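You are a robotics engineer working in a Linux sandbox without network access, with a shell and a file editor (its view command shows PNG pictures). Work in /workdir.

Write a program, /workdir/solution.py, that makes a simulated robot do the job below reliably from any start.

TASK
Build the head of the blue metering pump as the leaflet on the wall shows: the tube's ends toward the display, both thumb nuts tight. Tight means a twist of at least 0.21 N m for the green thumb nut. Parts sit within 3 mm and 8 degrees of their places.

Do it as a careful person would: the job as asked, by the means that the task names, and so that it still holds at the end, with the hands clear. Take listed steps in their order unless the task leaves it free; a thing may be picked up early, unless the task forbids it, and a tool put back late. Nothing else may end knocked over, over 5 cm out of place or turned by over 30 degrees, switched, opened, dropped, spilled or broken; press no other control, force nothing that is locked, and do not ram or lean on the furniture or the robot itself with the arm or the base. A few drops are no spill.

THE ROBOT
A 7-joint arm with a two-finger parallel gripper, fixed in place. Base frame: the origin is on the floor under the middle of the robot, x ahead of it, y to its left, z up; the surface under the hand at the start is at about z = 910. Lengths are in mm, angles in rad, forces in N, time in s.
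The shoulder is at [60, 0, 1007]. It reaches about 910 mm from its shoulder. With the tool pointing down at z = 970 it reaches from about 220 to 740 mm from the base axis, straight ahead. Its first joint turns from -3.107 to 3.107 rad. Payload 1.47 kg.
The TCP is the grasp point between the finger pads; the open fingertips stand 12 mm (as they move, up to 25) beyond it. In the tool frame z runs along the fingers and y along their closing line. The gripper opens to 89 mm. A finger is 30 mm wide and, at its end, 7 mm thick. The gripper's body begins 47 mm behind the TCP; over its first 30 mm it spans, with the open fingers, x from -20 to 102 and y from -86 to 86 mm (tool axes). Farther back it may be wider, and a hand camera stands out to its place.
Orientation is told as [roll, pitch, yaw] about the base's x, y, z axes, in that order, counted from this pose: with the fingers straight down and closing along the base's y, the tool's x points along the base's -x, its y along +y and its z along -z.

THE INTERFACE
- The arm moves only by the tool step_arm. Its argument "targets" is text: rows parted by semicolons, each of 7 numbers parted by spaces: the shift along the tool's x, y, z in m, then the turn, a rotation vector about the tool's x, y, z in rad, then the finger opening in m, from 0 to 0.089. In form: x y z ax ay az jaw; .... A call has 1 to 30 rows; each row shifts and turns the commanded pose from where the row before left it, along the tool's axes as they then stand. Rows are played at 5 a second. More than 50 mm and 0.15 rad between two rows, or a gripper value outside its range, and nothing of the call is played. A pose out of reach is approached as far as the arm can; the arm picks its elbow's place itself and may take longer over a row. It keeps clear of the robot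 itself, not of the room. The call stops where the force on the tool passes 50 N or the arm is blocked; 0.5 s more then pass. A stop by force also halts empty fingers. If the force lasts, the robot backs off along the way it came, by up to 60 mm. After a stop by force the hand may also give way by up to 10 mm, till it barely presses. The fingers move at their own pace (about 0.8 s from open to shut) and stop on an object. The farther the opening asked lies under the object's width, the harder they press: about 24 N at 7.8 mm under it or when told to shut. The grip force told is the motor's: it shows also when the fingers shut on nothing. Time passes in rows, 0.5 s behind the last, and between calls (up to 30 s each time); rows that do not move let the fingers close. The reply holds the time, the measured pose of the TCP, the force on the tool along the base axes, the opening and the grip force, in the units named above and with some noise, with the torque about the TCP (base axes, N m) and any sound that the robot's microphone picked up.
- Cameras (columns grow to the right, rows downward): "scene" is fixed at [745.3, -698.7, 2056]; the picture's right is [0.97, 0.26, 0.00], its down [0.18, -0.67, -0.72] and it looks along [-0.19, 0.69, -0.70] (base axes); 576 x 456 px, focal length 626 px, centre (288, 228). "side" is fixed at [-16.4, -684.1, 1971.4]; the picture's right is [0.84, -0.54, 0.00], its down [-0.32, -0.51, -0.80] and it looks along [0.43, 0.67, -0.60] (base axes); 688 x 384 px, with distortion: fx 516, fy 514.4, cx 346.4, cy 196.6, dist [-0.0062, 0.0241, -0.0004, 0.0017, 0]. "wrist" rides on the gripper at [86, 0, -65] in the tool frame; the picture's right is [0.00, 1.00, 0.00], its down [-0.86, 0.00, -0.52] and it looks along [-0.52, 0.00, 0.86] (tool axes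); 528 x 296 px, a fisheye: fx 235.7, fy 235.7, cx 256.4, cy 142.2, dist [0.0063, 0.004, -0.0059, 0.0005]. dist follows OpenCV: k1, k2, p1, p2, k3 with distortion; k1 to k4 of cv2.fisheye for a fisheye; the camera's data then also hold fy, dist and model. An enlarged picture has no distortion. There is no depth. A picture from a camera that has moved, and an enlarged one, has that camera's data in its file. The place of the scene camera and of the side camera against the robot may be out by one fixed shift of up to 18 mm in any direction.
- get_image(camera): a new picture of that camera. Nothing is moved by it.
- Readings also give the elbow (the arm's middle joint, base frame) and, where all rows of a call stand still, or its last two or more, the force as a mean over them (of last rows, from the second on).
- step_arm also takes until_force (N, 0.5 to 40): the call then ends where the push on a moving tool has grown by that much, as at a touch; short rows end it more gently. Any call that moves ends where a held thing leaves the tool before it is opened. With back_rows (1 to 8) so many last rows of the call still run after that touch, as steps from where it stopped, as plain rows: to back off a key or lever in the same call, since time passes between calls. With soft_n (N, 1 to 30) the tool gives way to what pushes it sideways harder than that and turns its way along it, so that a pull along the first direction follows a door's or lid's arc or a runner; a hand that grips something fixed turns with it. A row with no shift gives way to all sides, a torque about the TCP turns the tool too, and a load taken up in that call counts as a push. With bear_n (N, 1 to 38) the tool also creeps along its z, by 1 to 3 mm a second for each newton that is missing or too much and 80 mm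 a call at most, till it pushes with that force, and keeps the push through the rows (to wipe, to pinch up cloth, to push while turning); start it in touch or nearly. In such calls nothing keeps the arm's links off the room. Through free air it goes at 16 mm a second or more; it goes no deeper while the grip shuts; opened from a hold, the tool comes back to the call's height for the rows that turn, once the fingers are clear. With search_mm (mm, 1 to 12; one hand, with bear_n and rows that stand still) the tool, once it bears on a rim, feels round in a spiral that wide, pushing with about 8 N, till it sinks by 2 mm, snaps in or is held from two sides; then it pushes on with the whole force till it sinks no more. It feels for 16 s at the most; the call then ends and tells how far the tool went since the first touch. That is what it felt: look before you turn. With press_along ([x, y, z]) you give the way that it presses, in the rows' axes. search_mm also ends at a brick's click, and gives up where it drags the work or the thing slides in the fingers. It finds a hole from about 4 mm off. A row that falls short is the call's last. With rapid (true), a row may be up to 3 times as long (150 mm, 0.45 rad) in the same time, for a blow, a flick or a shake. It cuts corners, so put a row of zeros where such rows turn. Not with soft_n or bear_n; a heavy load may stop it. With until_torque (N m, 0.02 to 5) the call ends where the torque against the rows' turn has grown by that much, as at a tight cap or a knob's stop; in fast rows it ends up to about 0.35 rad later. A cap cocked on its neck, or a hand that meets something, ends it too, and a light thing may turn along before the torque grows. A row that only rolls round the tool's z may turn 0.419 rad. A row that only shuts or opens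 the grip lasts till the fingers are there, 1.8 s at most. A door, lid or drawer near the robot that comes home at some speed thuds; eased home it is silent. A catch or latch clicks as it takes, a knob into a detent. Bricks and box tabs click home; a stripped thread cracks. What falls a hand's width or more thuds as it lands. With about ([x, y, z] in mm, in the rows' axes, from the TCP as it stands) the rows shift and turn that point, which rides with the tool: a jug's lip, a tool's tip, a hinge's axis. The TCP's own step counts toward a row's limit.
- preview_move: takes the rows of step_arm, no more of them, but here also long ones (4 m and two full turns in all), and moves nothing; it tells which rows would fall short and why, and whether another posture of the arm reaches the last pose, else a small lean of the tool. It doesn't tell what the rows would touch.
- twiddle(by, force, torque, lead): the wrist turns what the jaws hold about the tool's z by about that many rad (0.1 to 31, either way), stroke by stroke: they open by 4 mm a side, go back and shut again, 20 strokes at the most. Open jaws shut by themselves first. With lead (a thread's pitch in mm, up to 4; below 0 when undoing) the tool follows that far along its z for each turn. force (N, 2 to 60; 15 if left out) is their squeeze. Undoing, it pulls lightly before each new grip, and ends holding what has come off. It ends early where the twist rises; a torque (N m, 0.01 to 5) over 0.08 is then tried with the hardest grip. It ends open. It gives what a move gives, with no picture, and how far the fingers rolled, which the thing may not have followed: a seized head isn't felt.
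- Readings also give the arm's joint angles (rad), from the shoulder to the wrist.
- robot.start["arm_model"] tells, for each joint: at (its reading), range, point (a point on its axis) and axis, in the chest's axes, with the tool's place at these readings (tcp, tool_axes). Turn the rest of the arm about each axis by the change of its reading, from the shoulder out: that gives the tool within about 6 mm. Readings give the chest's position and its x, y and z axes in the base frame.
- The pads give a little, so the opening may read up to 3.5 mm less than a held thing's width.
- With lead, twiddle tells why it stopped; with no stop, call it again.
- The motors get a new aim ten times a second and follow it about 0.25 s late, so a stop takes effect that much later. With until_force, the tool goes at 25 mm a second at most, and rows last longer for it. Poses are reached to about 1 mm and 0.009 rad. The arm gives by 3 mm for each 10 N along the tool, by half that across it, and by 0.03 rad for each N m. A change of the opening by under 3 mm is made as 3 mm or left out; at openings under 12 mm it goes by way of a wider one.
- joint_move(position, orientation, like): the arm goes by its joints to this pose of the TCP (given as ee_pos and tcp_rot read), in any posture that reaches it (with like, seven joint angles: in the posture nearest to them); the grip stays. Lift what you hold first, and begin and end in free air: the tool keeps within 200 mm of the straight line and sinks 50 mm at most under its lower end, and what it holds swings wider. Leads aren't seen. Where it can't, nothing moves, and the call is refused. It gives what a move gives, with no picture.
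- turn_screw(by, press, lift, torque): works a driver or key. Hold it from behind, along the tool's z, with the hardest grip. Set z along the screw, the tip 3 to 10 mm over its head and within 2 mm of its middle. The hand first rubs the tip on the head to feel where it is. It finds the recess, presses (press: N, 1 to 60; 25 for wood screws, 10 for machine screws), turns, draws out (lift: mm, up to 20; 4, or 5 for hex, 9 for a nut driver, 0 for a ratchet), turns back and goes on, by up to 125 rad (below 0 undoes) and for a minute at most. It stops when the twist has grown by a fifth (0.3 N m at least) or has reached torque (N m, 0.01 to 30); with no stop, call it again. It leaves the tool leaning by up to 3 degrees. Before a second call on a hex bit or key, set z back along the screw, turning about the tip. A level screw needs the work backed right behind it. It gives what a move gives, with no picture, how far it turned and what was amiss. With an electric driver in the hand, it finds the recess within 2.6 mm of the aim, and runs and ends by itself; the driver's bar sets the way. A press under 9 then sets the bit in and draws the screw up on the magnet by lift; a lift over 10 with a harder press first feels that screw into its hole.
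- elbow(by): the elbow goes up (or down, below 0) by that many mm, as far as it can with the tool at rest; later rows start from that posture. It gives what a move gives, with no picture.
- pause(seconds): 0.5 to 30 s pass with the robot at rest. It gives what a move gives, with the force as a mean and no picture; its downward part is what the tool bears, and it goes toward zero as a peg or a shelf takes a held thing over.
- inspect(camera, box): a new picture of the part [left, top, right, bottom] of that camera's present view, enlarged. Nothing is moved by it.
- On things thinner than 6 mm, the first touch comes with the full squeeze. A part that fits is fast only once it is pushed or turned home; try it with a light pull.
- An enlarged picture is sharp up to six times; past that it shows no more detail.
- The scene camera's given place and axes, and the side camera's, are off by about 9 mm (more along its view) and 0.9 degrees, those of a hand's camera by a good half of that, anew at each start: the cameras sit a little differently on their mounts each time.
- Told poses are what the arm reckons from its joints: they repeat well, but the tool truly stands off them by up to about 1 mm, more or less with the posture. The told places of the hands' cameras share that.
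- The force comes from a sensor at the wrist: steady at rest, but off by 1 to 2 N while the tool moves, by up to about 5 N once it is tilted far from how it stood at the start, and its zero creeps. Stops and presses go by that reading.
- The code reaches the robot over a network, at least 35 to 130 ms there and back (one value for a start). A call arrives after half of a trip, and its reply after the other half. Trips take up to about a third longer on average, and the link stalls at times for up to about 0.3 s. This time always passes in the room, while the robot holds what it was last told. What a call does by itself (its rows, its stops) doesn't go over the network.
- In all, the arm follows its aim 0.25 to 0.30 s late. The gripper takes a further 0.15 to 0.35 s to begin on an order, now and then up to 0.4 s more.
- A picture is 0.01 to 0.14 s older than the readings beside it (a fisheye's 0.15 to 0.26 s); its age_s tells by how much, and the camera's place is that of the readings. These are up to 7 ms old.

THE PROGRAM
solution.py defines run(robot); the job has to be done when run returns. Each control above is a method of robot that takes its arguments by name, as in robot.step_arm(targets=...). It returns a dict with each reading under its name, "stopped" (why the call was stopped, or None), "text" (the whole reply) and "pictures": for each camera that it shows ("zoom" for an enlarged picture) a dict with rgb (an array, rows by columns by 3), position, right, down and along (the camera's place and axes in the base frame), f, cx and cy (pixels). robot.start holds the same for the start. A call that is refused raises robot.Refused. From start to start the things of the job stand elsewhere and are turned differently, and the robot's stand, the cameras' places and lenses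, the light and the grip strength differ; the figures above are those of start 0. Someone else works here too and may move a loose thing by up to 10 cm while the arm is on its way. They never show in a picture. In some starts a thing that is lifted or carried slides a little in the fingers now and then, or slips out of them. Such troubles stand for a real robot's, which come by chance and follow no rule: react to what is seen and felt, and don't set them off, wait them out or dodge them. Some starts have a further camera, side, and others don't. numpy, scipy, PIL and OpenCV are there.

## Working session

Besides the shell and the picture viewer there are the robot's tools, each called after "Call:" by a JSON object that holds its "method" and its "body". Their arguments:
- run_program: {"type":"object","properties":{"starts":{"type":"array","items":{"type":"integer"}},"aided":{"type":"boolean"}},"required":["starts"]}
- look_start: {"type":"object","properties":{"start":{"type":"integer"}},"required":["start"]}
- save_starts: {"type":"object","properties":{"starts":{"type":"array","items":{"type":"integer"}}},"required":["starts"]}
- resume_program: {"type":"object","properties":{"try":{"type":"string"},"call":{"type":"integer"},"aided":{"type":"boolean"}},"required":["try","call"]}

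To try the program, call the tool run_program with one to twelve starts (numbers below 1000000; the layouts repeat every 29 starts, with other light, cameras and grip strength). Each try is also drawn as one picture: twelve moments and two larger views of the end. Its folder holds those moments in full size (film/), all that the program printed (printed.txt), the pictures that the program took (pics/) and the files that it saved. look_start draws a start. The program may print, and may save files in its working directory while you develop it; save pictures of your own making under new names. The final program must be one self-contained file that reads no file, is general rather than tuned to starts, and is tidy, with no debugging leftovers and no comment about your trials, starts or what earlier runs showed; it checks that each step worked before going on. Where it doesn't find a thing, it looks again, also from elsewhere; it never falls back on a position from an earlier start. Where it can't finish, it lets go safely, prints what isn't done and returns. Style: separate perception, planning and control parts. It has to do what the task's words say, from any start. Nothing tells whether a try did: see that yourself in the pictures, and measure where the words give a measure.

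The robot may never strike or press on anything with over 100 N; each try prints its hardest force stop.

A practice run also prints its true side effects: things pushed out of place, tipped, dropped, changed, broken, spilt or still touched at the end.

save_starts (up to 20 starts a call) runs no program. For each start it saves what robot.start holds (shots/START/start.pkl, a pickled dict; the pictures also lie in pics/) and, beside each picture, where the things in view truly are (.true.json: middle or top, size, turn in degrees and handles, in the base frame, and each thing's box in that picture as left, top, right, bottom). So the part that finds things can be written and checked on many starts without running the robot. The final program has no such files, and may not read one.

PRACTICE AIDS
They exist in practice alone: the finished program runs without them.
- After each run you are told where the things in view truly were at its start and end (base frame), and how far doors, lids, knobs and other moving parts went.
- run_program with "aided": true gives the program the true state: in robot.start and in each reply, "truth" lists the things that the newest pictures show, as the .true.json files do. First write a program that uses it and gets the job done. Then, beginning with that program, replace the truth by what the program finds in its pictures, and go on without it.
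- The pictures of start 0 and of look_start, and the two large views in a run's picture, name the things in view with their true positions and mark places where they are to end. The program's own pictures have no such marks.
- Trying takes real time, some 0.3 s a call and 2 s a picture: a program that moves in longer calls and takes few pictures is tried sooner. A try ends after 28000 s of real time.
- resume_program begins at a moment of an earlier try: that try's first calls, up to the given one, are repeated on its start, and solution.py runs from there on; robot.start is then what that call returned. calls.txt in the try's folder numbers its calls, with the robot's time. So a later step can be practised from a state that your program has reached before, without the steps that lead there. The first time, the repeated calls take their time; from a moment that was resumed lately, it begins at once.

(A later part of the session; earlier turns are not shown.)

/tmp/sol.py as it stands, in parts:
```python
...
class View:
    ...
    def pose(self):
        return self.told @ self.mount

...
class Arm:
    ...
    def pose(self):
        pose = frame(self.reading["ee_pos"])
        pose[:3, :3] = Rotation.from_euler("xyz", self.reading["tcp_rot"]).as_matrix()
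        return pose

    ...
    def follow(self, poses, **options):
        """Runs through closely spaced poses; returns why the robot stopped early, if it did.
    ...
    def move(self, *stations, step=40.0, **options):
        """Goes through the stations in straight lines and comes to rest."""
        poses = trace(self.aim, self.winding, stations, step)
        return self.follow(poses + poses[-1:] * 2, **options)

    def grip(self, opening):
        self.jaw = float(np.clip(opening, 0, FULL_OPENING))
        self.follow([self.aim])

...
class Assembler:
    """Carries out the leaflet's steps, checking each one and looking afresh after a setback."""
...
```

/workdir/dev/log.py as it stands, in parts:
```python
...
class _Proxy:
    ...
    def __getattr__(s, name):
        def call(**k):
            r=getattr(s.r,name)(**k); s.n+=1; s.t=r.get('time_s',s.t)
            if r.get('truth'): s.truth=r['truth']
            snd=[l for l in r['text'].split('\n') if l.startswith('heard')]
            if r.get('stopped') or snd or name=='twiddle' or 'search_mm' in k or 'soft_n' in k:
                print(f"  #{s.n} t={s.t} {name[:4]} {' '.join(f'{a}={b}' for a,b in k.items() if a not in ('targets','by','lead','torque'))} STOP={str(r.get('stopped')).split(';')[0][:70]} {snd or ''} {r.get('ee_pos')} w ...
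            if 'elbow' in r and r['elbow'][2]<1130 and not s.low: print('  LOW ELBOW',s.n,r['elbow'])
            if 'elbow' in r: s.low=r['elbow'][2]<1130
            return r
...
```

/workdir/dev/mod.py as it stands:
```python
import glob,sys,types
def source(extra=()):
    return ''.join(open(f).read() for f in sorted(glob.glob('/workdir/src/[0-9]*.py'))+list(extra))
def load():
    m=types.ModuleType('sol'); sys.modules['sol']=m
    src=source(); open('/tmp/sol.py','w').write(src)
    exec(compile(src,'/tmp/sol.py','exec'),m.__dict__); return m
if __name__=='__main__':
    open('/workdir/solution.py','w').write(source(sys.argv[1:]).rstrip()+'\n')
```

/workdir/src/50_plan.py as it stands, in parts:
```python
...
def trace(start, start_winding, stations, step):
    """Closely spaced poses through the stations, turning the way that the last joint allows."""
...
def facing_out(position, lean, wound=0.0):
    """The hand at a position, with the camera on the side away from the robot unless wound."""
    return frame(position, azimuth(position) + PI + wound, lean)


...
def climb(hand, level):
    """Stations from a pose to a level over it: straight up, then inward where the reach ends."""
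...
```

```bash
cd /workdir/dev; python3 - <<'E'
s=open('log.py').read()
s=s.replace("            if r.get('truth'): s.truth=r['truth']\n","""            if r.get('truth'): s.truth=r['truth']
            if name not in ('inspect','get_image','preview_move'):
                with open('joints.txt','a') as f: print(s.n,name[:4],r['ee_pos'],r['tcp_rot'],r['joint angles'],r['elbow'],r['width'],r['stopped'] or '',*[l for l in r['text'].split('\\n') if 'short' in l or 'reach' in l],file=f)
""")
open('log.py','w').write(s)
E
cat > e3.py <<'E'

def run(robot):
    print([(j['range']) for j in robot.start['arm_model']['joints']] if 'arm_model' in robot.start else list(robot.start))
    A=Assembler(robot); arm=A.arm
    arm.grip(40); print(arm.reading['joint angles'], arm.pose[:3,3], arm.winding)
    arm.move(*climb(arm.aim,1210)); print(arm.reading['joint angles'], arm.winding)
    goal=facing_out(np.array([260.,350,1238]),0.6)
    for p in trace(arm.aim,arm.winding,[goal],40):
        print(arm.follow([p]),arm.reading['joint angles'],arm.reading['ee_pos'])
    print(arm.reading['text'])
E
python3 mod.py /workdir/dev/e3.py /workdir/dev/log.py; sed -n 148,161p ../runs/028_start1/calls.txt | tr '\n' ';'; python3 -c "
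import pickle,glob
s=pickle.load(open(sorted(glob.glob('/workdir/shots/*/start.pkl'))[0],'rb')); print(s['arm_model'])"; tail -12 ../runs/028_start1/log.txt
```

```text
148 263.1 s step_arm;149 263.2 s inspect;150 264.4 s step_arm;151 271.3 s step_arm;152 272.9 s step_arm;153 275.6 s step_arm;154 276.8 s step_arm;155 279.4 s step_arm;156 282.4 s step_arm;157 282.5 s inspect;158 284.7 s step_arm;159 284.8 s get_image;160 284.8 s inspect;161 286.2 s step_arm;{'at': [-0.6908, -0.25464, 0.22829, 1.38806, 0.06301, 2.00085, 2.69776], 'range': [[-3.05433, 3.05433], [-2.02458, 2.05949], [-3.05433, 3.05433], [-0.05236, 3.15905], [-3.05433, 3.05433], [-1.65806, 3.10669], [-3.05433, 3.05433]], 'point': [[60.0, 0.0, 0.0], [60.0, 0.0, 0.0], [3.1, 47.0, 283.6], [48.8, 24.7, 296.4], [303.0, -90.6, 509.6], [303.0, -90.6, 509.6], [371.6, -123.2, 412.6]], 'axis': [[0.0, 0.0, 1.0], [0.6371, 0.7708, 0.0], [-0.1942, 0.1605, 0.9678], [0.4518, 0.8903, -0.057], [0.821, -0.3899, 0.4171], [0.4289, 0.9034, 0.0003], [0.0003, 0.0001, -1.0]], 'slides': [False, False, False, False, False, False, False], 'tcp': [371.7, -123.2, 262.8], 'tool_axes': [[-1.0, -0.0006, -0.0003], [-0.0006, 1.0, 0.0001], [0.0003, 0.0001, -1.0]]}
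  File "solution.py", line 1479, in run
    A.survey(1); state()
    ~~~~~~~~^^^
  File "solution.py", line 1529, in g
    return f(self,*a,**k)
  File "solution.py", line 1305, in survey
    self.go(station)
    ~~~~~~~^^^^^^^^^
  File "solution.py", line 1254, in go
    raise Setback("the hand was stopped on its way")
<run_path>.Setback: the hand was stopped on its way
CRASH
```

Call:
{"method": "resume_program", "body": {"try": "028_start1", "call": 153}}

```text
start 1: the program ran to its end; ended at 276 s after 0 calls; force stops 0; side effects: pump roller2 is still touched; picture: runs/029_start1/film.png
truly, at the start (base frame, mm): yellow pump rotor middle [146.0, 487.0, 924.0], turned 25.0 degrees; pump roller middle [253.0, 541.0, 919.0], turned -35.0 degrees; pump roller middle [355.0, 319.0, 919.0], turned -131.0 degrees; pump roller middle [502.0, 267.0, 919.0], turned -103.0 degrees; pump roller middle [338.0, 257.0, 919.0], turned 52.0 degrees; red tube cassette middle [240.0, 334.0, 925.0], turned -130.0 degrees; clear pump cover middle [272.0, 666.0, 931.0], turned -65.0 degrees; green thumb nut middle [470.0, 196.0, 918.0], turned 86.0 degrees; green thumb nut middle [402.0, 560.0, 918.0], turned -25.0 degrees; metering pump middle [350.0, 449.0, 971.0], turned -45.0 degrees
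truly, at the end (base frame, mm): yellow pump rotor middle [146.0, 487.0, 924.0], turned 25.0 degrees; pump roller middle [253.0, 541.0, 919.0], turned -35.0 degrees; pump roller middle [355.0, 319.0, 919.0], turned -131.0 degrees; pump roller middle [499.0, 260.0, 923.0], turned 164.0 degrees; pump roller middle [338.0, 257.0, 919.0], turned 52.0 degrees; red tube cassette middle [240.0, 334.0, 925.0], turned -130.0 degrees; clear pump cover middle [272.0, 666.0, 931.0], turned -65.0 degrees; green thumb nut middle [502.0, 189.0, 918.0], turned 45.0 degrees; green thumb nut middle [460.0, 342.0, 918.0], turned 155.0 degrees; dirty beaker middle [615.0, 276.0, 946.0], turned 15.0 degrees; metering pump middle [350.0, 449.0, 971.0], turned -45.0 degrees; top wide drawer middle [316.0, 422.0, 752.0], slid to 0.0 (shut 0.0, open 420.0); medium measuring cylinder middle [544.0, 587.0, 1010.0], turned -45.0 degrees; kitchen scale tare button middle [388.0, 692.0, 929.0], slid to -0.0 (shut 0.0, open 2.0)
truly, parts that move: kitchen scale tare button slides from 0 (shut) to 2 (open) mm: -0 at the start, -0 to -0 on the way, -0 at the end; top wide drawer slides from 0 (shut) to 420 (open) mm: 0 at the start, 0 to 0 on the way, 0 at the end
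Traceback (most recent call last): | KeyError: 'joints' | CRASH
```

```bash
cd /workdir && ls src dev && wc -l src/*.py && cat src/00_head.py src/10_geometry.py src/20_robot_model.py src/30_parts.py
```

```text
dev:
e1.py
e2.py
e3.py
e4.py
e5.py
e6.py
e7.py
e8.py
ed.py
geo1.py
geo2.py
geo3.py
geo4.py
geo5.py
lib.py
log.py
m.png
m0.npy
m1.png
m10.npy
m2.png
m7.npy
mod.py
montage.py
pic.py
rec.py
res.py
s1.py
t1.py
t10.py
t11.py
t12.py
t13.py
t14.py
t15.py
t16.py
t17.py
t2.py
t3.py
t4.py
t5.py
t6.py
t7.py
t8.py
t9.py
tile.py
truth.py
vis.py

src:
00_head.py
10_geometry.py
20_robot_model.py
30_parts.py
40_view.py
42_outline.py
44_pump.py
46_bench.py
50_plan.py
60_arm.py
70_job.py
   23 src/00_head.py
   82 src/10_geometry.py
   71 src/20_robot_model.py
  235 src/30_parts.py
   99 src/40_view.py
  136 src/42_outline.py
   83 src/44_pump.py
  154 src/46_bench.py
  218 src/50_plan.py
  104 src/60_arm.py
  252 src/70_job.py
 1457 total
"""Builds the head of the metering pump: rotor, four rollers, cassette, cover, two thumb nuts.

Lengths are in mm, angles in rad. Poses are 4 x 4 matrices in the base frame. The hand frame is
the tool frame turned over: z runs up the wrist, y along the closing line, the camera sits at -x.
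"""
import re
from copy import copy
from dataclasses import dataclass
from itertools import combinations_with_replacement, product

import cv2
import numpy as np
from scipy import ndimage
from scipy.spatial.transform import Rotation

PI = np.pi
PATIENCE = 9                # setbacks in a row after which a step is given up


class Setback(Exception):
    """A step did not work; looking again and repeating it may help."""


# ==================================================================================================
# Geometry
# ==================================================================================================

def frame(position=(0, 0, 0), yaw=0.0, lean=0.0):
    """The pose that is turned by yaw about z and then leant about its own y."""
    pose = np.eye(4)
    pose[:3, :3] = Rotation.from_euler("ZY", [yaw, lean]).as_matrix()
    pose[:3, 3] = position
    return pose


def nudge(change):
    """The pose given by a shift and a rotation vector."""
    pose = frame(change[:3])
    pose[:3, :3] = Rotation.from_rotvec(change[3:6]).as_matrix()
    return pose


def change_of(pose):
    return np.r_[pose[:3, 3], Rotation.from_matrix(pose[:3, :3]).as_rotvec()]


def yaw_of(pose):
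    return np.arctan2(-pose[0, 1], pose[1, 1])


def lean_of(pose):
    return np.arctan2(-pose[2, 0], pose[2, 2])


def raised(pose, height):
    return frame((0, 0, height)) @ pose


def apply(pose, points):
    return np.asarray(points) @ pose[:3, :3].T + pose[:3, 3]


def inverse(pose):
    return np.linalg.inv(pose)


def wrap(angle, period=2 * PI):
    return (angle + period / 2) % period - period / 2


def gap(a, b):
    """Level distance between two poses."""
    return np.linalg.norm(a[:2, 3] - b[:2, 3])


def box_distance(points, boxes):
    """Distance from each point to the nearest box (lower corner, upper corner); < 0 inside."""
    nearest = np.full(len(points), np.inf)
    for low, high in boxes:
        out = np.maximum(low - points, points - high)
        distance = np.linalg.norm(np.maximum(out, 0), axis=1) + np.minimum(out.max(axis=1), 0)
        nearest = np.minimum(nearest, distance)
    return nearest


def screened(eye, points, boxes):
    """Which points are hidden from the eye by one of the boxes."""
    hidden = np.zeros(len(points), bool)
    sight = points - eye + 1e-9
    for low, high in boxes:
        a, b = (low - eye) / sight, (high - eye) / sight
        enter, leave = np.minimum(a, b).max(axis=1), np.maximum(a, b).min(axis=1)
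        hidden |= (enter < leave) & (enter < 1) & (leave > 0)
    return hidden


def pierces(eye, points, radius, bottom, top):
    """Which lines of sight through the points pass through a drum about the z axis."""
    sight = points - eye + 1e-9
    ends = (np.array([bottom, top]) - eye[2]) / sight[:, 2:]
    nearest = -(sight[:, :2] @ eye[:2]) / (sight[:, :2] ** 2).sum(axis=1)
    nearest = np.clip(nearest, ends.min(axis=1), ends.max(axis=1))
    return np.linalg.norm(eye[:2] + nearest[:, None] * sight[:, :2], axis=1) < radius


# ==================================================================================================
# The robot's build
# ==================================================================================================

TOOL_IN_HAND = np.diag([-1.0, 1.0, -1.0, 1.0])
SHOULDER = np.array([60.0, 0.0, 1007.0])
ARM_SPAN = 642.0            # shoulder to wrist centre, with the elbow not quite straight
WRIST_LENGTH, WRIST_OFFSET = 246.8, 76.0
FULL_OPENING = 89.0
CAMERA = (-86.0, 0.0, 65.0)
LEANS = np.linspace(-0.55, 1.05, 17)    # within these the hand's body stays off the bench
SKIM = 1.5                  # how closely the fingertips may come to a surface


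def finger_reach(opening):
    """How far the fingertips stand beyond the TCP."""
    return np.interp(opening, [19, 28, 40, 56, 70, 89], [25.3, 25.2, 24.3, 22, 19, 12.5])


def tip_height(hand, opening):
    """Height of the fingertips' lowest corner."""
    return apply(hand, [(x, 0, -finger_reach(opening)) for x in (-15, 15)])[:, 2].min()


def finger_boxes(opening):
    half, tip = opening / 2, -finger_reach(opening)
    boxes = []
    for depth, outer, low, high in ((16, half + 8, tip, tip + 11),
                                    (16, half + 16, tip + 11, tip + 42),
                                    (18, half + 37, tip + 42, tip + 62),
                                    (18, 57 + 0.36 * opening, tip + 62, 75)):
        boxes += [[(-depth, half, low), (depth, outer, high)],
                  [(-depth, -outer, low), (depth, -half, high)]]
    return np.array(boxes)


def hand_boxes(opening):
    """Fingers, body, motor, camera and wrist, in the hand frame."""
    return np.concatenate([finger_boxes(opening), [[(-38, -52, 44), (38, 52, 150)],
                                                   [(30, -18, 75), (58, 18, 128)],
                                                   [(-112, -16, 47), (-38, 16, 130)],
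                                                   [(-50, -50, 150), (50, 50, 290)]]])


def azimuth(position):
    return np.arctan2(position[1] - SHOULDER[1], position[0] - SHOULDER[0])


def outward(position):
    return np.array([np.cos(azimuth(position)), np.sin(azimuth(position)), 0.0])


def stretch(hand):
    """The way from the shoulder to the wrist's centre."""
    up, out = hand[:3, 2], outward(hand[:3, 3])
    across = out - up * (out @ up)
    across /= np.linalg.norm(across)
    return hand[:3, 3] + WRIST_LENGTH * up - WRIST_OFFSET * across - SHOULDER


def headroom(hand):
    """How far this pose of the hand can be raised within the arm's reach; < 0 if out of reach."""
    x, y, z = stretch(hand)
    return np.sqrt(max(ARM_SPAN ** 2 - x ** 2 - y ** 2, 0.0)) - z


def winding(hand):
    """The hand's yaw against the arm's plane; the last joint is in mid range where this is 0."""
    return wrap(yaw_of(hand) - azimuth(hand[:3, 3]) - PI)


# ==================================================================================================
# The pump and its parts
# ==================================================================================================
# A part's frame is at the middle of its underside. The pump's frame is at the middle of its top
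# plate, with the display toward -x. An outline is an array of rows (point, tangent, tone): the
# tone, a weighting of red, green and blue, is higher to the left of the tangent, seen from above.

EITHER, LIGHT = (0, 0, 0), (0.33, 0.33, 0.33)
RED, GREEN, BLUE = (1, -0.5, -0.3), (-0.55, 1, -0.45), (0, 0, 1)
YELLOW, STEEL = (1, 0, -1), (1, 0, -0.4)


def arc(x, y, z, radius, count, tone, start=0.0, end=2 * PI):
    angles = start + (end - start) * (np.arange(count) + 0.5) / count
    way = np.sign(end - start)
    return np.array([[x + radius * np.cos(a), y + radius * np.sin(a), z,
                      -way * np.sin(a), way * np.cos(a), 0, *tone] for a in angles])


def hole(x, y, z, radius, count, tone):
    return arc(x, y, z, radius, count, tone, 2 * PI, 0.0)


def lines(corners, z, spacing, tone):
    rows = []
    for a, b in zip(np.array(corners, float), np.array(corners[1:], float)):
        length = np.linalg.norm(b - a)
        for share in np.linspace(0.1, 0.9, max(int(length / spacing), 2)):
            rows.append([*(a + share * (b - a)), z, *(b - a) / length, 0, *tone])
    return np.array(rows)


def rectangle(x, y):
    return [(-x, -y), (x, -y), (x, y), (-x, y), (-x, -y)]


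def placed(outline, pose):
    tangents = outline[:, 3:6] @ pose[:3, :3].T
    return np.hstack([apply(pose, outline[:, :3]), tangents, outline[:, 6:]])


def flat(*pieces):
    """The outline of a part that is known by its top face, the same for every eye."""
    outline = np.vstack(pieces)
    return lambda eye: outline


def turned(drums, bore, tone, bore_tone):
    """The outline of a bored stack of drums (radius, bottom, top), for an eye in its frame."""
    def outline(eye):
        near, distance = np.arctan2(eye[1], eye[0]), np.hypot(eye[0], eye[1])
        pieces = []
        for radius, bottom, top in drums:
            pieces += [arc(0, 0, z, radius - 0.2, int(16 + 2.6 * radius), tone)
                       for z in (bottom + 0.4, top - 0.4)]
            if distance - radius > 0.15 * abs(eye[2]):
                pieces += [[radius * np.cos(a), radius * np.sin(a), z, 0, 0, 1, *tone]
                           for a in near + np.arccos(radius / distance) * np.array([-1, 1])
                           for z in np.arange(bottom + 2, top - 1, 2.0)]
        rows = np.vstack(pieces)
        for radius, bottom, top in drums:
            rows = rows[~pierces(eye, rows[:, :3], radius - 0.22, bottom + 0.42, top - 0.42)]
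        height = drums[-1][2]
        leftward = np.cross(eye - rows[:, :3], rows[:, 3:6])
        inward = [0, 0, height / 2] - rows[:, :3]
        rows[:, 3:6] *= np.sign((leftward * inward).sum(axis=1, keepdims=True))
        if eye[2] - height > 0.3 * distance:
            return np.vstack([rows, hole(0, 0, height - 0.25, bore, 20, bore_tone)])
        if -eye[2] > 0.3 * distance:
            return np.vstack([rows, arc(0, 0, 0.25, bore, 20, bore_tone)])
        return rows
    return outline


def rested(drums, tilt):
    """The pose of a stack of drums that rests at this tilt with its middle over the origin."""
    lowest = min(z * np.cos(tilt) - radius * abs(np.sin(tilt))
                 for radius, *ends in drums for z in ends)
    return frame((-drums[-1][2] / 2 * np.sin(tilt), 0, -lowest), 0, tilt)


def extrude(tops, floor=0.0):
    """Points that fill the columns from the given points down to the floor."""
    tops = np.reshape(tops, (-1, 3))
    drops = np.arange(0, tops[:, 2].max(initial=floor) - floor + 8, 8)
    points = np.vstack([tops - (0, 0, drop) for drop in drops])
    return np.maximum(points[points[:, 2] > floor - 6], (-np.inf, -np.inf, floor))


def grip_on(x, y, yaw, lean, width, tip):
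    """The hand with its pads round (x, y) and the lowest corner of its fingertips at height tip."""
    tips = frame((x, y, tip + 15 * abs(np.sin(lean))), yaw, lean)
    return tips @ frame((0, 0, finger_reach(width)))


def grips_round(width, tip, leans):
    """Grips across a round part from every side, with penalties for leaning and for going aside."""
    return [(frame(yaw=yaw) @ grip_on(aside, 0, 0, lean, width, max(tip - 8 * lean, SKIM)),
             25 * lean + 0.7 * abs(aside))
            for yaw, lean, aside in product(np.arange(24) * PI / 12, leans, (0, -8, 8))]


@dataclass(eq=False)
class Kind:
    name: str
    outline: callable       # gives it for an eye in the part's frame
    size: tuple             # of its footprint, long side first
    shows: callable         # tells from (light, red, green, blue) of the bench map where it may lie
    width: float            # between the pads
    grips: list             # (hand pose in the part's frame, penalty)
    turns: int              # how many turns about z leave it the same; 0 if it is round
    entry: float            # height over the plate of the shaft, pin or studs that take it
    floor: float            # height over the plate of what lies under the fingers at its seat
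    lies: tuple = (np.eye(4),)      # the poses in which it may lie over a spot of the bench
    drums: tuple = ()       # of a small round part, which may topple
    thread: float = 0.0     # how far over its seat it comes to bear on a thread
    extras: tuple = ()      # points of its body beyond the outline
    boxes: tuple = ()       # that hold its body, where one box round it would be too coarse

    def __post_init__(self):
        top = self.outline(np.array([0, 0, 1e3]))[:, :3]
        self.height = np.ceil(top[:, 2].max())
        self.radius = np.linalg.norm(top[:, :2], axis=1).max()
        self.solid = extrude(np.vstack([top, *self.extras]))
        self.boxes = np.array(self.boxes or [(self.solid.min(axis=0) * (1, 1, 0), top.max(axis=0))])


BENCH_HEIGHT = 910.0        # roughly; the pump's plate tells it exactly
PLATE_HEIGHT = 68.0         # over the bench
HOUSING = (62.5, 75.0)
HOUSING_BOX = np.array([[(-61, -73.5, -PLATE_HEIGHT), (61, 73.5, -3)]])
STUDS, STUD_HEIGHT = (-53.0, 53.0), 54.0
PINS = [(22 * np.cos(k * PI / 2), 22 * np.sin(k * PI / 2)) for k in range(4)]
PLATE = lines(rectangle(55.7, 68.7), -0.35, 4.0, STEEL)
PUMP_SOLID = np.vstack([extrude(lines(rectangle(*HOUSING), 0, 5, EITHER)[:, :3], -PLATE_HEIGHT),
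                        *[extrude(arc(0, y, STUD_HEIGHT, 3, 6, EITHER)[:, :3]) for y in STUDS],
                        [(x, y, 0) for x, y in product(range(-60, 61, 15), range(-75, 76, 15))]])
BLOCK = [(39.5, 0), (39.5, -22), (64, -22), (64, 12), (47, 12)]
ROLLER_DRUMS, NUT_DRUMS = [(9.55, 0, 18)], [(8, 0, 6), (14.25, 6, 16)]

ROTOR = Kind(
    "rotor", flat(arc(0, 0, 10, 27, 60, YELLOW), lines(rectangle(5.4, 5.4)[::-1], 10, 1.5, YELLOW),
                  *[arc(x, y, 28, 1.85, 10, BLUE) for x, y in PINS]),
    (54, 54), lambda light, red, green, blue: (green > 0.98) & (blue < 0.75) & (red > 1.15),
    width=54, grips=grips_round(54, SKIM, (0, 0.12)), turns=4, entry=16, floor=0)
ROLLER = Kind(
    "roller", turned(ROLLER_DRUMS, 3.35, EITHER, LIGHT),
    (19, 19), lambda light, red, green, blue: (light > 1.55) & (abs(red - blue) < 0.25),
    width=19, grips=grips_round(19, 8, (0, 0.15, 0.3)), turns=0, entry=28, floor=28,
    lies=[rested(ROLLER_DRUMS, tilt) for tilt in (0, PI / 2)], drums=ROLLER_DRUMS)
CASSETTE = Kind(
    "cassette", flat(arc(0, 0, 30, 48, 24, RED, 0.35, PI - 0.35),
                     arc(0, 0, 30, 39.5, 24, RED, PI, 0),
                     lines(BLOCK, 30, 3.5, RED),
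                     lines([(-x, y) for x, y in BLOCK[::-1]], 30, 3.5, RED),
                     *[hole(x, 0, 30, 3.6, 14, RED) for x in STUDS]),
    (128, 70), lambda light, red, green, blue: (red > 1.25) & (green < 0.93),
    width=34, turns=1, entry=STUD_HEIGHT, floor=0,
    grips=[(grip_on(62.5 * side, -5, (facing > 0) * PI, -lean * side * facing, 34, 12 - 10 * lean),
            25 * lean + 8 * (facing != side))
           for side, facing, lean in product((-1, 1), (-1, 1), (0, 0.15, 0.3))],
    extras=[(x, y, 24) for x, y in product((-36, 36), (-30, -38, -46))],
    boxes=[((-64, -22, 0), (-32, 12, 30)), ((32, -22, 0), (64, 12, 30)),
           ((-47, 12, 0), (47, 30, 30)), ((-37, 30, 0), (37, 48, 30)),
           ((-40, -46, 14), (-32, -22, 24)), ((32, -46, 14), (40, -22, 24))])
COVER = Kind(
    "cover", flat(lines(rectangle(64, 28), 6, 3.0, EITHER),
                  *[hole(x, 0, 6, 3.6, 10, EITHER) for x in STUDS]),
    (128, 56), lambda light, red, green, blue: (light > 1.3) & (red < 0.985) & (blue < 1.15),
    width=56, turns=2, entry=STUD_HEIGHT, floor=30, lies=(frame((0, 0, 18)), frame()),
    grips=[(grip_on(x, 0, yaw, lean, 56, tip - 15 * abs(lean)),
            25 * abs(lean) + 0.25 * abs(x) + 2 * (tip + 3))
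           for x, yaw, lean, tip in product((-24, -12, 0, 12, 24), (0, PI),
                                            (-0.3, -0.15, 0, 0.15, 0.3, 0.45), (-3, SKIM))])
NUT = Kind(
    "thumb nut", turned(NUT_DRUMS, 3.35, GREEN, GREEN),
    (28, 14), lambda light, red, green, blue: (green > 1.17) & (red < 0.9),
    width=28, grips=grips_round(28, 4, (0, 0.15, 0.3, 0.45)), turns=0, entry=STUD_HEIGHT, floor=36,
    lies=[rested(NUT_DRUMS, tilt) for tilt in (0, PI / 4, PI / 2, PI)], drums=NUT_DRUMS, thread=6.5)
KINDS = (ROTOR, ROLLER, CASSETTE, COVER, NUT)


@dataclass(eq=False)
class Part:
    kind: Kind
    pose: np.ndarray
    level: float = 0.0      # for a loose part: the height of the bench or face that it lies on

    @property
    def middle(self):
        return apply(self.pose, (0, 0, self.kind.height / 2))

    @property
    def tilt(self):
        return np.arccos(np.clip(self.pose[2, 2], -1, 1))

    @property
    def toppled(self):
        return self.tilt > 0.1

    @property
    def turns(self):
        """How many turns about the vertical leave it the same as it lies; 0 if all do."""
        if np.sin(self.tilt) < 0.3:
            return self.kind.turns
        return 2 if len(self.kind.drums) == 1 else 1

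    @property
    def spot(self):
        """The pose on its level over which it lies."""
        x, y, _ = self.middle if self.kind.drums else self.pose[:3, 3]
        return frame((x, y, self.level), yaw_of(self.pose))

    @property
    def solid(self):
        return apply(self.pose, self.kind.solid)

    def moved(self, motion):
        return Part(self.kind, motion @ self.pose, self.level)

    def outline(self, eye):
        return placed(self.kind.outline(apply(inverse(self.pose), eye)), self.pose)


# The leaflet's steps, each with its seat: a roller's in the rotor's frame, the rest in the pump's.
# The cassette's arc goes to the back, which brings the tube's ends toward the display.
STEPS = [Part(ROTOR, frame()),
         *[Part(ROLLER, frame((x, y, 10))) for x, y in PINS],
         Part(CASSETTE, frame(yaw=-PI / 2)),
         Part(COVER, frame((0, 0, 30), PI / 2)),
         *[Part(NUT, frame((0, y, 36))) for y in STUDS]]
THREAD_PITCH = 1.0
TIGHT, TIGHTENING = 0.21, 0.3       # N m: the least that counts, and what is aimed for
```

```bash
cd /workdir && cat src/50_plan.py src/60_arm.py
```

```text
# ==================================================================================================
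# Planning
# ==================================================================================================

AMPLE = 15.0                # room beyond which more is of no use
SPREAD, RELEASE = 12.0, 8.0     # opening beyond a part's width, to take it and to let it go


def trace(start, start_winding, stations, step):
    """Closely spaced poses through the stations, turning the way that the last joint allows."""
    poses, wound = [], start_winding
    for goal in stations:
        swing = wrap(azimuth(goal[:3, 3]) - azimuth(start[:3, 3]))
        shift = goal[:3, 3] - start[:3, 3]
        turn, tip = winding(goal) - wound + swing, lean_of(goal) - lean_of(start)
        count = int(np.ceil(max(np.linalg.norm(shift) / step, np.hypot(turn, tip) / 0.12, 1)))
        for share in np.arange(1, count + 1) / count:
            poses.append(frame(start[:3, 3] + share * shift, yaw_of(start) + share * turn,
                               lean_of(start) + share * tip))
        start, wound = goal, winding(goal)
    return poses


def facing_out(position, lean, wound=0.0):
    """The hand at a position, with the camera on the side away from the robot unless wound."""
    return frame(position, azimuth(position) + PI + wound, lean)


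def lookout_stations():
    """Poses from which the camera sweeps the whole bench."""
    return [facing_out(SHOULDER + apply(frame(yaw=bearing), (320, 0, 240)), 0.7)
            for bearing in (0.0, 0.7, -0.7)]


def survey_stations(pump, attempt):
    """Poses high over the bench from which the camera sees all round the pump, from many sides."""
    out = outward(pump)
    left = np.cross((0, 0, 1), out)
    middle = pump + (0, 0, 260) + apply(frame(yaw=2.4 * attempt), (min(10 * attempt, 25), 0, 0))
    return [facing_out(middle + ahead * out + aside * left, lean)
            for ahead, aside, lean in ((-200, 0, 0.65), (-230, -20, 0.2), (-190, -170, 0.25),
                                       (-60, -200, 0.4), (-50, -130, 0.9), (20, 0, 0.8),
                                       (-50, 130, 0.9), (-70, 130, 0.35), (-200, 140, 0.4))]


def calibration_stations(pump):
    return [facing_out(pump + [0, 0, 145] - 25 * outward(pump), 0.0, wound)
            for wound in (-1.9, 0.0, 1.9)]


def clearance(pose, boxes, points):
    """How far boxes that ride with a pose stay off the points; AMPLE at most."""
    points = apply(inverse(pose), points)
    near = ((points > boxes.min(axis=(0, 1)) - AMPLE) & (points < boxes.max(axis=(0, 1)) + AMPLE))
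    return box_distance(points[near.all(axis=1)], boxes).min(initial=AMPLE)


def merit(hand, opening, points):
    """The room round the hand in this pose, less what is awkward about it for the arm."""
    wound, rise = abs(winding(hand)), headroom(hand)
    twisted = wound * (1 + 20 * max(lean_of(hand) - 0.5, 0)) + 100 * max(wound - 2.7, 0)
    strained = 0.2 * max(90 - rise, 0) + 2 * max(35 - rise, 0)
    folded = 0.3 * max(300 - np.linalg.norm(stretch(hand)), 0)
    room = clearance(hand, hand_boxes(opening), points)
    return room - 2 * max(4 - room, 0) - twisted - strained - folded


def rate_grips(scene, part, grips):
    """For each (grip, penalty): its merit for taking this part, which should stay in view."""
    kind, level = part.kind, part.level
    points, body = scene.obstacles(level, but=part), apply(inverse(scene.pump), part.solid[::5])
    ratings = []
    for grip, penalty in grips:
        hand = part.pose @ grip
        hidden = screened(apply(inverse(scene.pump) @ hand, CAMERA), body, HOUSING_BOX).mean()
        sunk = max(level + SKIM - 0.8 - tip_height(hand, kind.width), 0)
        ratings.append(merit(hand, kind.width + SPREAD, points) - penalty - 12 * hidden - 100 * sunk)
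    return np.array(ratings)


def plan_transfer(scene, part, seat):
    """The best grip on a loose part, and the turn of its seat (pump's frame) that goes with it."""
    kind = part.kind
    points = scene.obstacles(scene.pump[2, 3] + kind.floor, but=part)
    count = kind.turns or 12
    seats = [seat @ frame(yaw=2 * PI * k / count) for k in range(count)]
    ratings = rate_grips(scene, part, kind.grips)
    picks = [(ratings[index], kind.grips[index][0]) for index in np.argsort(-ratings)[:16]]
    plans = [(rating + merit(scene.pump @ turned @ grip, kind.width + RELEASE, points), grip, turned)
             for (rating, grip), turned in product(picks, seats)]
    return max(plans, key=lambda plan: plan[0])[1:]


def next_tilts(part):
    """The tilts that take a toppled part a quarter turn at most toward standing."""
    if part.tilt > 0.75 * PI:
        return [PI / 2]
    return [0, PI] if len(part.kind.drums) == 1 else [0]


def handlings(part, goals):
    """Ways to take a round part as it lies and to set it down at one of these tilts.

    Each is a grip, a penalty and the hand's pose over the spot where it lets go. The part turns
    as the hand changes its lean; what is left of the turn, it does itself as it settles.
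    """
    kind = part.kind
    _, bottom, top = kind.drums[-1]
    band = [(0, 0, z) for z in np.arange(bottom + 0.5, top)]
    spins = [0] if part.turns else np.arange(12) * PI / 6
    ways = []
    for goal, facing, lean, aside in product(goals, (-1, 1), LEANS, range(-12, 13, 2)):
        hand = grip_on(aside, 0, (facing < 0) * PI, lean, kind.width, SKIM)
        held = inverse(hand) @ rested(kind.drums, part.tilt)
        x, _, z = apply(held, band).T
        hold = ((np.abs(x) < 14) & (z > 0.5 - finger_reach(kind.width))).sum()
        wanted = lean + facing * (goal - part.tilt)
        left = wanted - np.clip(wanted, LEANS[0], LEANS[-1])
        if hold >= 6 and abs(left) < 0.15:
            landing = rested(kind.drums, goal - facing * left) @ inverse(held)
            drop = max(SKIM - tip_height(landing, kind.width), 0)
            penalty = drop + 20 * abs(left) + 1.5 * max(11 - hold, 0) + 3 * abs(lean - 0.1)
            ways += [(frame(yaw=spin) @ inverse(held), penalty, raised(landing, drop))
                     for spin in spins]
    return sorted(ways, key=lambda way: way[1])


def plan_righting(scene, part, places):
    """A grip on a toppled part, and the hand's pose for setting it down a step nearer upright.

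    It goes to a free spot between places that are known to be on the bench. Where there is no
    room for the grip that turns it, it is only carried to a spot that has the room.
    """
    kind, points = part.kind, scene.obstacles(scene.bench, but=part)
    opening = kind.width + SPREAD

    def best(ways):
        ratings = rate_grips(scene, part, [way[:2] for way in ways])
        return ratings.max() + ways[0][1], ways[ratings.argmax()]

    turnings = handlings(part, next_tilts(part))
    rating, (grip, _, landing) = best(turnings)
    hands = [landing]
    if rating < 0:
        _, (grip, _, landing) = best(handlings(part, [part.tilt]))
        hands = [landing, rested(kind.drums, part.tilt) @ turnings[0][0]]

    spots = np.vstack([np.linspace(a, b, 7) for a, b in combinations_with_replacement(places, 2)])
    spots = np.unique(np.round(spots / 20) * 20, axis=0)
    free = [min(np.linalg.norm(points[:, :2] - spot, axis=1).min(), 60) for spot in spots]
    options = [(frame((*spot, scene.bench), yaw), room)
               for (spot, room), yaw in product(zip(spots, free), np.arange(12) * PI / 6)
               if room > 0.7 * max(free)]
    spot, _ = max(options, key=lambda option: min(merit(option[0] @ hand, opening, points) for hand in hands)
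                  + 0.15 * option[1] - 0.01 * gap(option[0], part.pose))
    return grip, spot @ landing


def climb(hand, level):
    """Stations from a pose to a level over it: straight up, then inward where the reach ends."""
    top = raised(hand, max(level - hand[2, 3], 0))
    for _ in range(30):
        if headroom(top) >= 5:
            break
        top = frame(-10 * outward(top[:3, 3])) @ top
    return [raised(hand, np.clip(headroom(hand) - 5, 0, top[2, 3] - hand[2, 3])), top]


def plan_route(scene, start, start_winding, goal, opening, held):
    """Stations up, across and down to the goal, and the least room along them.

    A held part is carried no higher than the things on the way ask, so that it cannot fall far.
    """
    things, boxes = scene.things(), hand_boxes(opening)
    everything = np.vstack([things, scene.walls])

    def room(hand):
        free = clearance(hand, boxes, everything)
        return min(free, clearance(hand @ held.pose, held.kind.boxes, things)) if held else free

    def lowest_free(hand):
        top = min(hand[2, 3] + headroom(hand) - 5, scene.bench + 290)
        best = (-np.inf, None)
        for height in np.arange(min(floor, top), top + 1, 10):
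            free = room(raised(hand, height - hand[2, 3]))
            if free > best[0] + 1:
                best = (free, height)
            if free >= AMPLE:
                break
        return best[1]

    floor = scene.bench + (68 if held else 165)
    best = (-np.inf, None)
    for inward in (0, 60, 120, 180):
        path = trace(start, start_winding, [goal], 20)
        bulge = inward * np.sin(np.linspace(0, PI, len(path) + 1))
        path = [frame(-by * outward(hand[:3, 3])) @ hand for by, hand in zip(bulge, [start, *path])]
        needed = ndimage.maximum_filter1d([lowest_free(hand) for hand in path], 3)
        needed[[0, -1]] = np.maximum(needed[[0, -1]], (start[2, 3], goal[2, 3]))
        heights = np.minimum(np.maximum.accumulate(needed),
                             np.maximum.accumulate(needed[::-1])[::-1])
        path = [raised(hand, min(height - hand[2, 3], headroom(hand) - 3))
                for hand, height in zip(path, heights)]
        free = min(room(hand) for hand in path)
        if free > best[0] + 2:
            best = (free, path)
        if free >= min(room(path[0]), room(path[-1])) - 2:
            break
    return [*best[1], goal], best[0]


def pinched(part, grip):
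    """Where a part (hand frame) comes to sit once the pads have centred and squared it."""
    pose = inverse(grip)
    pose[[0, 2], 3] += apply(part.pose, grip[:3, 3])[[0, 2]]
    return Part(part.kind, pose)


# ==================================================================================================
# Control
# ==================================================================================================

def numbers(values):
    return " ".join(f"{value:.6f}" for value in values)


class Arm:
    """Moves the hand, works the fingers and takes pictures."""

    def __init__(self, robot):
        self.robot = robot
        self.reading = robot.start
        self.jaw = min(self.width, FULL_OPENING)
        self.aim = self.pose
        self.mount = np.eye(4)
        self.lens = self.picture()

    @property
    def pose(self):
        pose = frame(self.reading["ee_pos"])
        pose[:3, :3] = Rotation.from_euler("xyz", self.reading["tcp_rot"]).as_matrix()
        return pose

    @property
    def width(self):
        return self.reading["width"]

    @property
    def winding(self):
        """The present winding, with the last joint telling which way round the hand is turned."""
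        told = -self.reading["joint angles"][6]
        return told + wrap(winding(self.pose) - told)

    def call(self, control, **arguments):
        try:
            return getattr(self.robot, control)(**arguments)
        except self.robot.Refused as refusal:
            self.aim = self.pose
            raise Setback(f"the robot refused {control}: {refusal}") from refusal

    def follow(self, poses, **options):
        """Runs through closely spaced poses; returns why the robot stopped early, if it did.

        The joints stick a little, so the commanded pose is reckoned by averaging the readings.
        """
        for first in range(0, len(poses), 30):
            rows = []
            for pose in poses[first:first + 30]:
                step = change_of(TOOL_IN_HAND @ inverse(self.aim) @ pose @ TOOL_IN_HAND)
                rows.append(numbers([*step[:3] / 1000, *step[3:], self.jaw / 1000]))
                self.aim = pose
            self.reading = self.call("step_arm", targets="; ".join(rows), **options)
            error = change_of(inverse(self.aim) @ self.pose)
            short = np.linalg.norm(error[:3]) > 6 or np.linalg.norm(error[3:]) > 0.06
            if self.reading["stopped"] or short:
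                self.aim = self.pose
                return self.reading["stopped"] or "the arm fell short"
        self.aim = self.aim @ nudge(0.35 * error)
        return None

    def move(self, *stations, step=40.0, **options):
        """Goes through the stations in straight lines and comes to rest."""
        poses = trace(self.aim, self.winding, stations, step)
        return self.follow(poses + poses[-1:] * 2, **options)

    def grip(self, opening):
        self.jaw = float(np.clip(opening, 0, FULL_OPENING))
        self.follow([self.aim])

    def feel_for_hole(self):
        """Works the held part into its hole, then eases off what still strains it sideways."""
        self.follow([self.aim] * 2, bear_n=6, search_mm=3)
        self.follow([self.aim] * 4, soft_n=1.5)
        self.aim = self.pose

    def screw_down(self, torque):
        """Turns the nut between the fingers until it is tight; returns the twist that it took."""
        for _ in range(5):
            self.reading = self.call("twiddle", by=25, lead=THREAD_PITCH, torque=torque)
            self.aim, self.jaw, stop = self.pose, self.width, self.reading["stopped"]
            if stop:
                told = re.search(r"about ([\d.]+) N m", stop)
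                return float(told[1]) if told else torque * ("rose to the torque" in stop)
        return 0.0

    def picture(self, camera="wrist"):
        picture = self.call("get_image", camera=camera)["pictures"][camera]
        if camera != "wrist":
            return View(picture)
        return View(picture, self.mount, self.pose, self.width)

    def close_up(self, point, radius):
        """An enlarged wrist picture of the ball of this radius round the point."""
        local = apply(inverse(self.pose @ self.lens.in_hand @ self.mount), [point])
        half = np.clip(self.lens.focal * radius / np.linalg.norm(local), 44, 146)
        size = np.array(self.lens.rgb.shape[1::-1])
        middle = np.clip(self.lens.pixels(local)[0], half, size - half)
        box = [int(round(value)) for value in (*(middle - half), *(middle + half))]
        picture = self.call("inspect", camera="wrist", box=box)["pictures"]["zoom"]
        return View(picture, self.mount, self.pose, self.width)
```

```bash
cd /workdir && cat src/70_job.py
```

```text
class Assembler:
    """Carries out the leaflet's steps, checking each one and looking afresh after a setback."""

    def __init__(self, robot):
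        self.arm = Arm(robot)
        self.scene = None
        self.overview = []      # the close views of the pump from the last survey, while they hold
        self.places = []        # where parts have been seen lying on the bench
        self.fitted = []        # parts at their seats, in the pump's frame
        self.held = None        # the part in the fingers, in the hand frame
        self.origin = None      # the hand's pose when it took that part

    def build(self):
        """Goes through the steps until all are done or one of them has failed too often."""
        setbacks = 0
        while len(self.fitted) < len(STEPS) and setbacks < PATIENCE:
            step = STEPS[len(self.fitted)]
            try:
                if setbacks:
                    self.let_go()
                if setbacks or self.scene is None:
                    self.survey(setbacks)
                self.install(step)
                setbacks = 0
            except Setback as setback:
                print(f"{step.kind.name}: {setback}")
                setbacks += 1

    def leave(self):
        """Takes the hand clear of the work and reports how far that has come."""
        try:
            self.let_go()
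        except Setback as setback:
            print(f"Could not put the part back: {setback}")
            self.arm.grip(FULL_OPENING)
        undone = [step.kind.name for step in STEPS[len(self.fitted):]]
        print(f"Not done: {', '.join(undone)}." if undone else "The pump head is built.")

    # ---- moving about ----

    def holding(self):
        return abs(self.arm.width - self.held.kind.width) < 3.5

    def go(self, *stations, **options):
        stop = self.arm.move(*stations, **options)
        if self.held and not self.holding():
            raise Setback("it slipped out of the fingers")
        if stop:
            raise Setback("the hand was stopped on its way")

    def travel(self, goal):
        arm = self.arm
        route, room = plan_route(self.scene, arm.aim, arm.winding, goal, arm.width, self.held)
        if room < -2:
            raise Setback("there is no free way for the hand")
        self.go(*route, step=30.0, **({"until_force": 8} if room < 5 else {}))

    def set_down(self, hand):
        """Lets go of the held part with the hand in this pose, or where it touches just before."""
        self.travel(raised(hand, 25))
        self.arm.move(hand, step=3.0, until_force=4)
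        self.arm.grip(self.held.kind.width + SPREAD)
        self.held = None

    def let_go(self):
        """Puts back what is held and draws the hand up."""
        if self.held and self.holding():
            self.set_down(self.origin)
        self.held = None
        self.arm.move(*climb(self.arm.aim, BENCH_HEIGHT + 300))

    # ---- looking round ----

    def pump_spots(self):
        """Where the pump may be: where it just was, then going by one picture after another."""
        height = BENCH_HEIGHT + PLATE_HEIGHT
        if self.scene:
            yield self.scene.pump[:3, 3]
        yield from spot_pump(self.arm.picture("scene"), height)
        for station in lookout_stations():
            self.go(station)
            for camera in ("wrist", "scene"):
                yield from spot_pump(self.arm.picture(camera), height)

    def search_pump(self):
        for spot in self.pump_spots():
            self.go(facing_out(spot + [0, 0, 260] - 130 * outward(spot), 0.6))
            pump = find_plate(self.arm.close_up(spot, 200), spot, 110, self.fitted)
            if pump is not None:
                return pump
        raise Setback("the pump was not found")

    def survey(self, attempt):
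        """Finds the pump, the parts and what stands in the way; each attempt looks from elsewhere."""
        arm = self.arm
        arm.jaw = FULL_OPENING
        pump = self.search_pump()
        wide, close = [], []
        for station in survey_stations(pump[:3, 3], attempt):
            self.go(station)
            wide.append(arm.picture())
            close.append(arm.close_up(pump[:3, 3], 110))
        for station in calibration_stations(pump[:3, 3]):
            self.go(station)
            close.append(arm.close_up(pump[:3, 3], 100))
        arm.mount, pump = calibrate(close, pump, self.fitted)
        for view in wide + close:
            view.mount = arm.mount
        self.scene = map_bench(wide, face_the_display(close, pump), self.fitted)
        self.places += [part.middle[:2] for part in self.scene.loose if not attempt or not self.places]
        self.overview = close

    def look_at(self, part, margin):
        return self.arm.close_up(part.middle, part.kind.radius + margin).behind(pump=self.scene.pump)

    def check_seat(self, seat, height):
        seated = find_seated([self.look_at(seat.moved(self.scene.pump), 20)], self.scene.pump,
                             seat, height)
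        if seated is None:
            raise Setback("it is not seen at its seat")
        return seated

    # ---- one part ----

    def install(self, step):
        """Brings a part to its seat, unless the last survey shows that it is there already."""
        kind, overview, self.overview = step.kind, self.overview, []
        seat = step.moved(self.fitted[0].pose) if kind is ROLLER else step
        sights = (find_seated(overview, self.scene.pump, seat, height)
                  for height in np.arange(0, kind.thread + 1, 3))
        seated = next(filter(None, sights), None)
        if seated is None:
            part = self.choose(seat, overview)
            goal = self.take(part, seat)
            if part.toppled:
                self.set_down(goal)
                raise Setback("it had toppled, so it was turned first")
            self.insert(Part(kind, goal))
            seated = self.check_seat(seat, kind.thread)
        if kind.thread:
            self.tighten(seat)
            seated = self.check_seat(seat, 0)
        self.fitted.append(seated)

    def choose(self, seat, overview):
        """The loose part to take next; one that has dropped onto the pump comes first."""
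        scene, kind = self.scene, seat.kind
        parts = [part for part in scene.loose if part.kind is kind]
        wanted = sum(step.kind is kind for step in STEPS[len(self.fitted):])
        if overview and kind.drums and len(parts) < wanted:
            stray = find_stray(overview, scene.pump, self.fitted, seat)
            if stray is not None:
                scene.loose.append(stray)
                return stray
        if not parts:
            raise Setback("none was found")
        return min(parts, key=lambda part: (part.toppled, gap(part.pose, scene.pump)))

    def take(self, part, seat):
        """Picks up a part. Returns its seat's pose, or for a toppled one where to set it down."""
        arm, scene, kind = self.arm, self.scene, part.kind
        arm.grip(kind.width + SPREAD)
        for _ in range(4):
            grip, goal = (plan_righting(scene, part, self.places) if part.toppled
                          else plan_transfer(scene, part, seat.pose))
            hand = part.pose @ grip
            self.travel(raised(hand, min(kind.height + 30, headroom(hand) - 3)))
            found, agreement = identify([self.look_at(part, 38)], kind, part.spot, 30)
            if agreement < 0.55:
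                raise Setback("it is no longer where it lay")
            part.pose = found.pose
            if np.abs(change_of(inverse(hand) @ part.pose @ grip) * [1, 1, 1, 60, 60, 60]).max() < 5:
                break
        else:
            raise Setback("it does not lie still")
        hand = part.pose @ grip
        self.go(raised(hand, arm.aim[2, 3] - hand[2, 3] - 4))
        self.go(hand, step=5.0, until_force=6)
        found, agreement = refine(self.look_at(part, 15), part, level_doubt(part, 1.5, 0.01))
        if agreement < 0.45:
            raise Setback("it is not between the fingers")
        arm.grip(kind.width - 10)
        self.origin = arm.pose
        self.held = pinched(found.moved(inverse(arm.pose)), grip)
        scene.loose.remove(part)
        if not self.holding():
            arm.grip(kind.width + SPREAD)
            self.held = None
            raise Setback("the fingers did not close on it")
        return goal

    def line_up(self, seat):
        """Looks at the plate and at the held part; gives the hand's pose with that at its seat."""
        arm, scene = self.arm, self.scene
        parts = [self.held.moved(arm.pose), *[part.moved(scene.pump) for part in self.fitted]]
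        view = arm.close_up(apply(scene.pump, (0, 0, 10)), 105).behind(parts)
        pump, agreement = fit(view, PLATE, scene.pump, (2, 2, 0.3, 1e-3, 1e-3, 0.01))
        if agreement < 0.55:
            raise Setback("the pump is not where it was")
        scene.pump = pump
        self.held, agreement = find_in_hand(self.look_at(parts[0], 18), self.held)
        if agreement < 0.45:
            raise Setback("it is not seen in the fingers")
        return pump @ seat.pose @ inverse(self.held.pose)

    def insert(self, seat):
        """Lowers the held part onto its shaft, pin or studs, and lets go of it there."""
        arm, kind = self.arm, self.held.kind
        entry = kind.entry - seat.pose[2, 3]
        self.travel(raised(self.scene.pump @ seat.pose @ inverse(self.held.pose), entry + 14))
        seated = self.line_up(seat)
        drop = max(self.scene.pump[2, 3] + kind.floor + 1.2 - tip_height(seated, kind.width), 0)
        for height in (7, 5, 3):
            self.go(raised(seated, entry + height))
        goal = max(drop, kind.thread - 2)
        for _ in range(4):
            left = arm.aim[2, 3] - seated[2, 3]
            heights = [*np.arange(left - 1, max(left - 9, goal), -1), *np.arange(left - 9, goal, -4)]
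            arm.follow([raised(arm.aim, height - left) for height in (*heights, goal, goal)],
                       until_force=5)
            if not self.holding():
                raise Setback("it slipped out of the fingers")
            if gap(arm.pose, seated) > 5:
                raise Setback("it has slid off beside its seat")
            if arm.pose[2, 3] - seated[2, 3] < max(drop, kind.thread) + 2.5:
                break
            arm.feel_for_hole()
        else:
            raise Setback("it does not go on")
        arm.grip(kind.width + RELEASE)
        self.held = None
        self.go(raised(arm.aim, seated[2, 3] - arm.aim[2, 3] + STUD_HEIGHT + 18 - seat.pose[2, 3]))

    def tighten(self, nut):
        arm = self.arm
        arm.grip(NUT.width + SPREAD)
        centre = apply(self.scene.pump @ nut.pose, (0, 0, NUT.thread + 4 + finger_reach(NUT.width)))
        hand = facing_out(centre, 0.0)
        self.travel(raised(hand, 35))
        self.go(hand, step=5.0, until_force=6)
        twist = arm.screw_down(TIGHTENING)
        self.go(raised(arm.aim, 30))
        if twist < 1.15 * TIGHT:
            raise Setback("it does not come tight")


def run(robot):
    assembler = Assembler(robot)
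    try:
        assembler.build()
    finally:
        assembler.leave()
```

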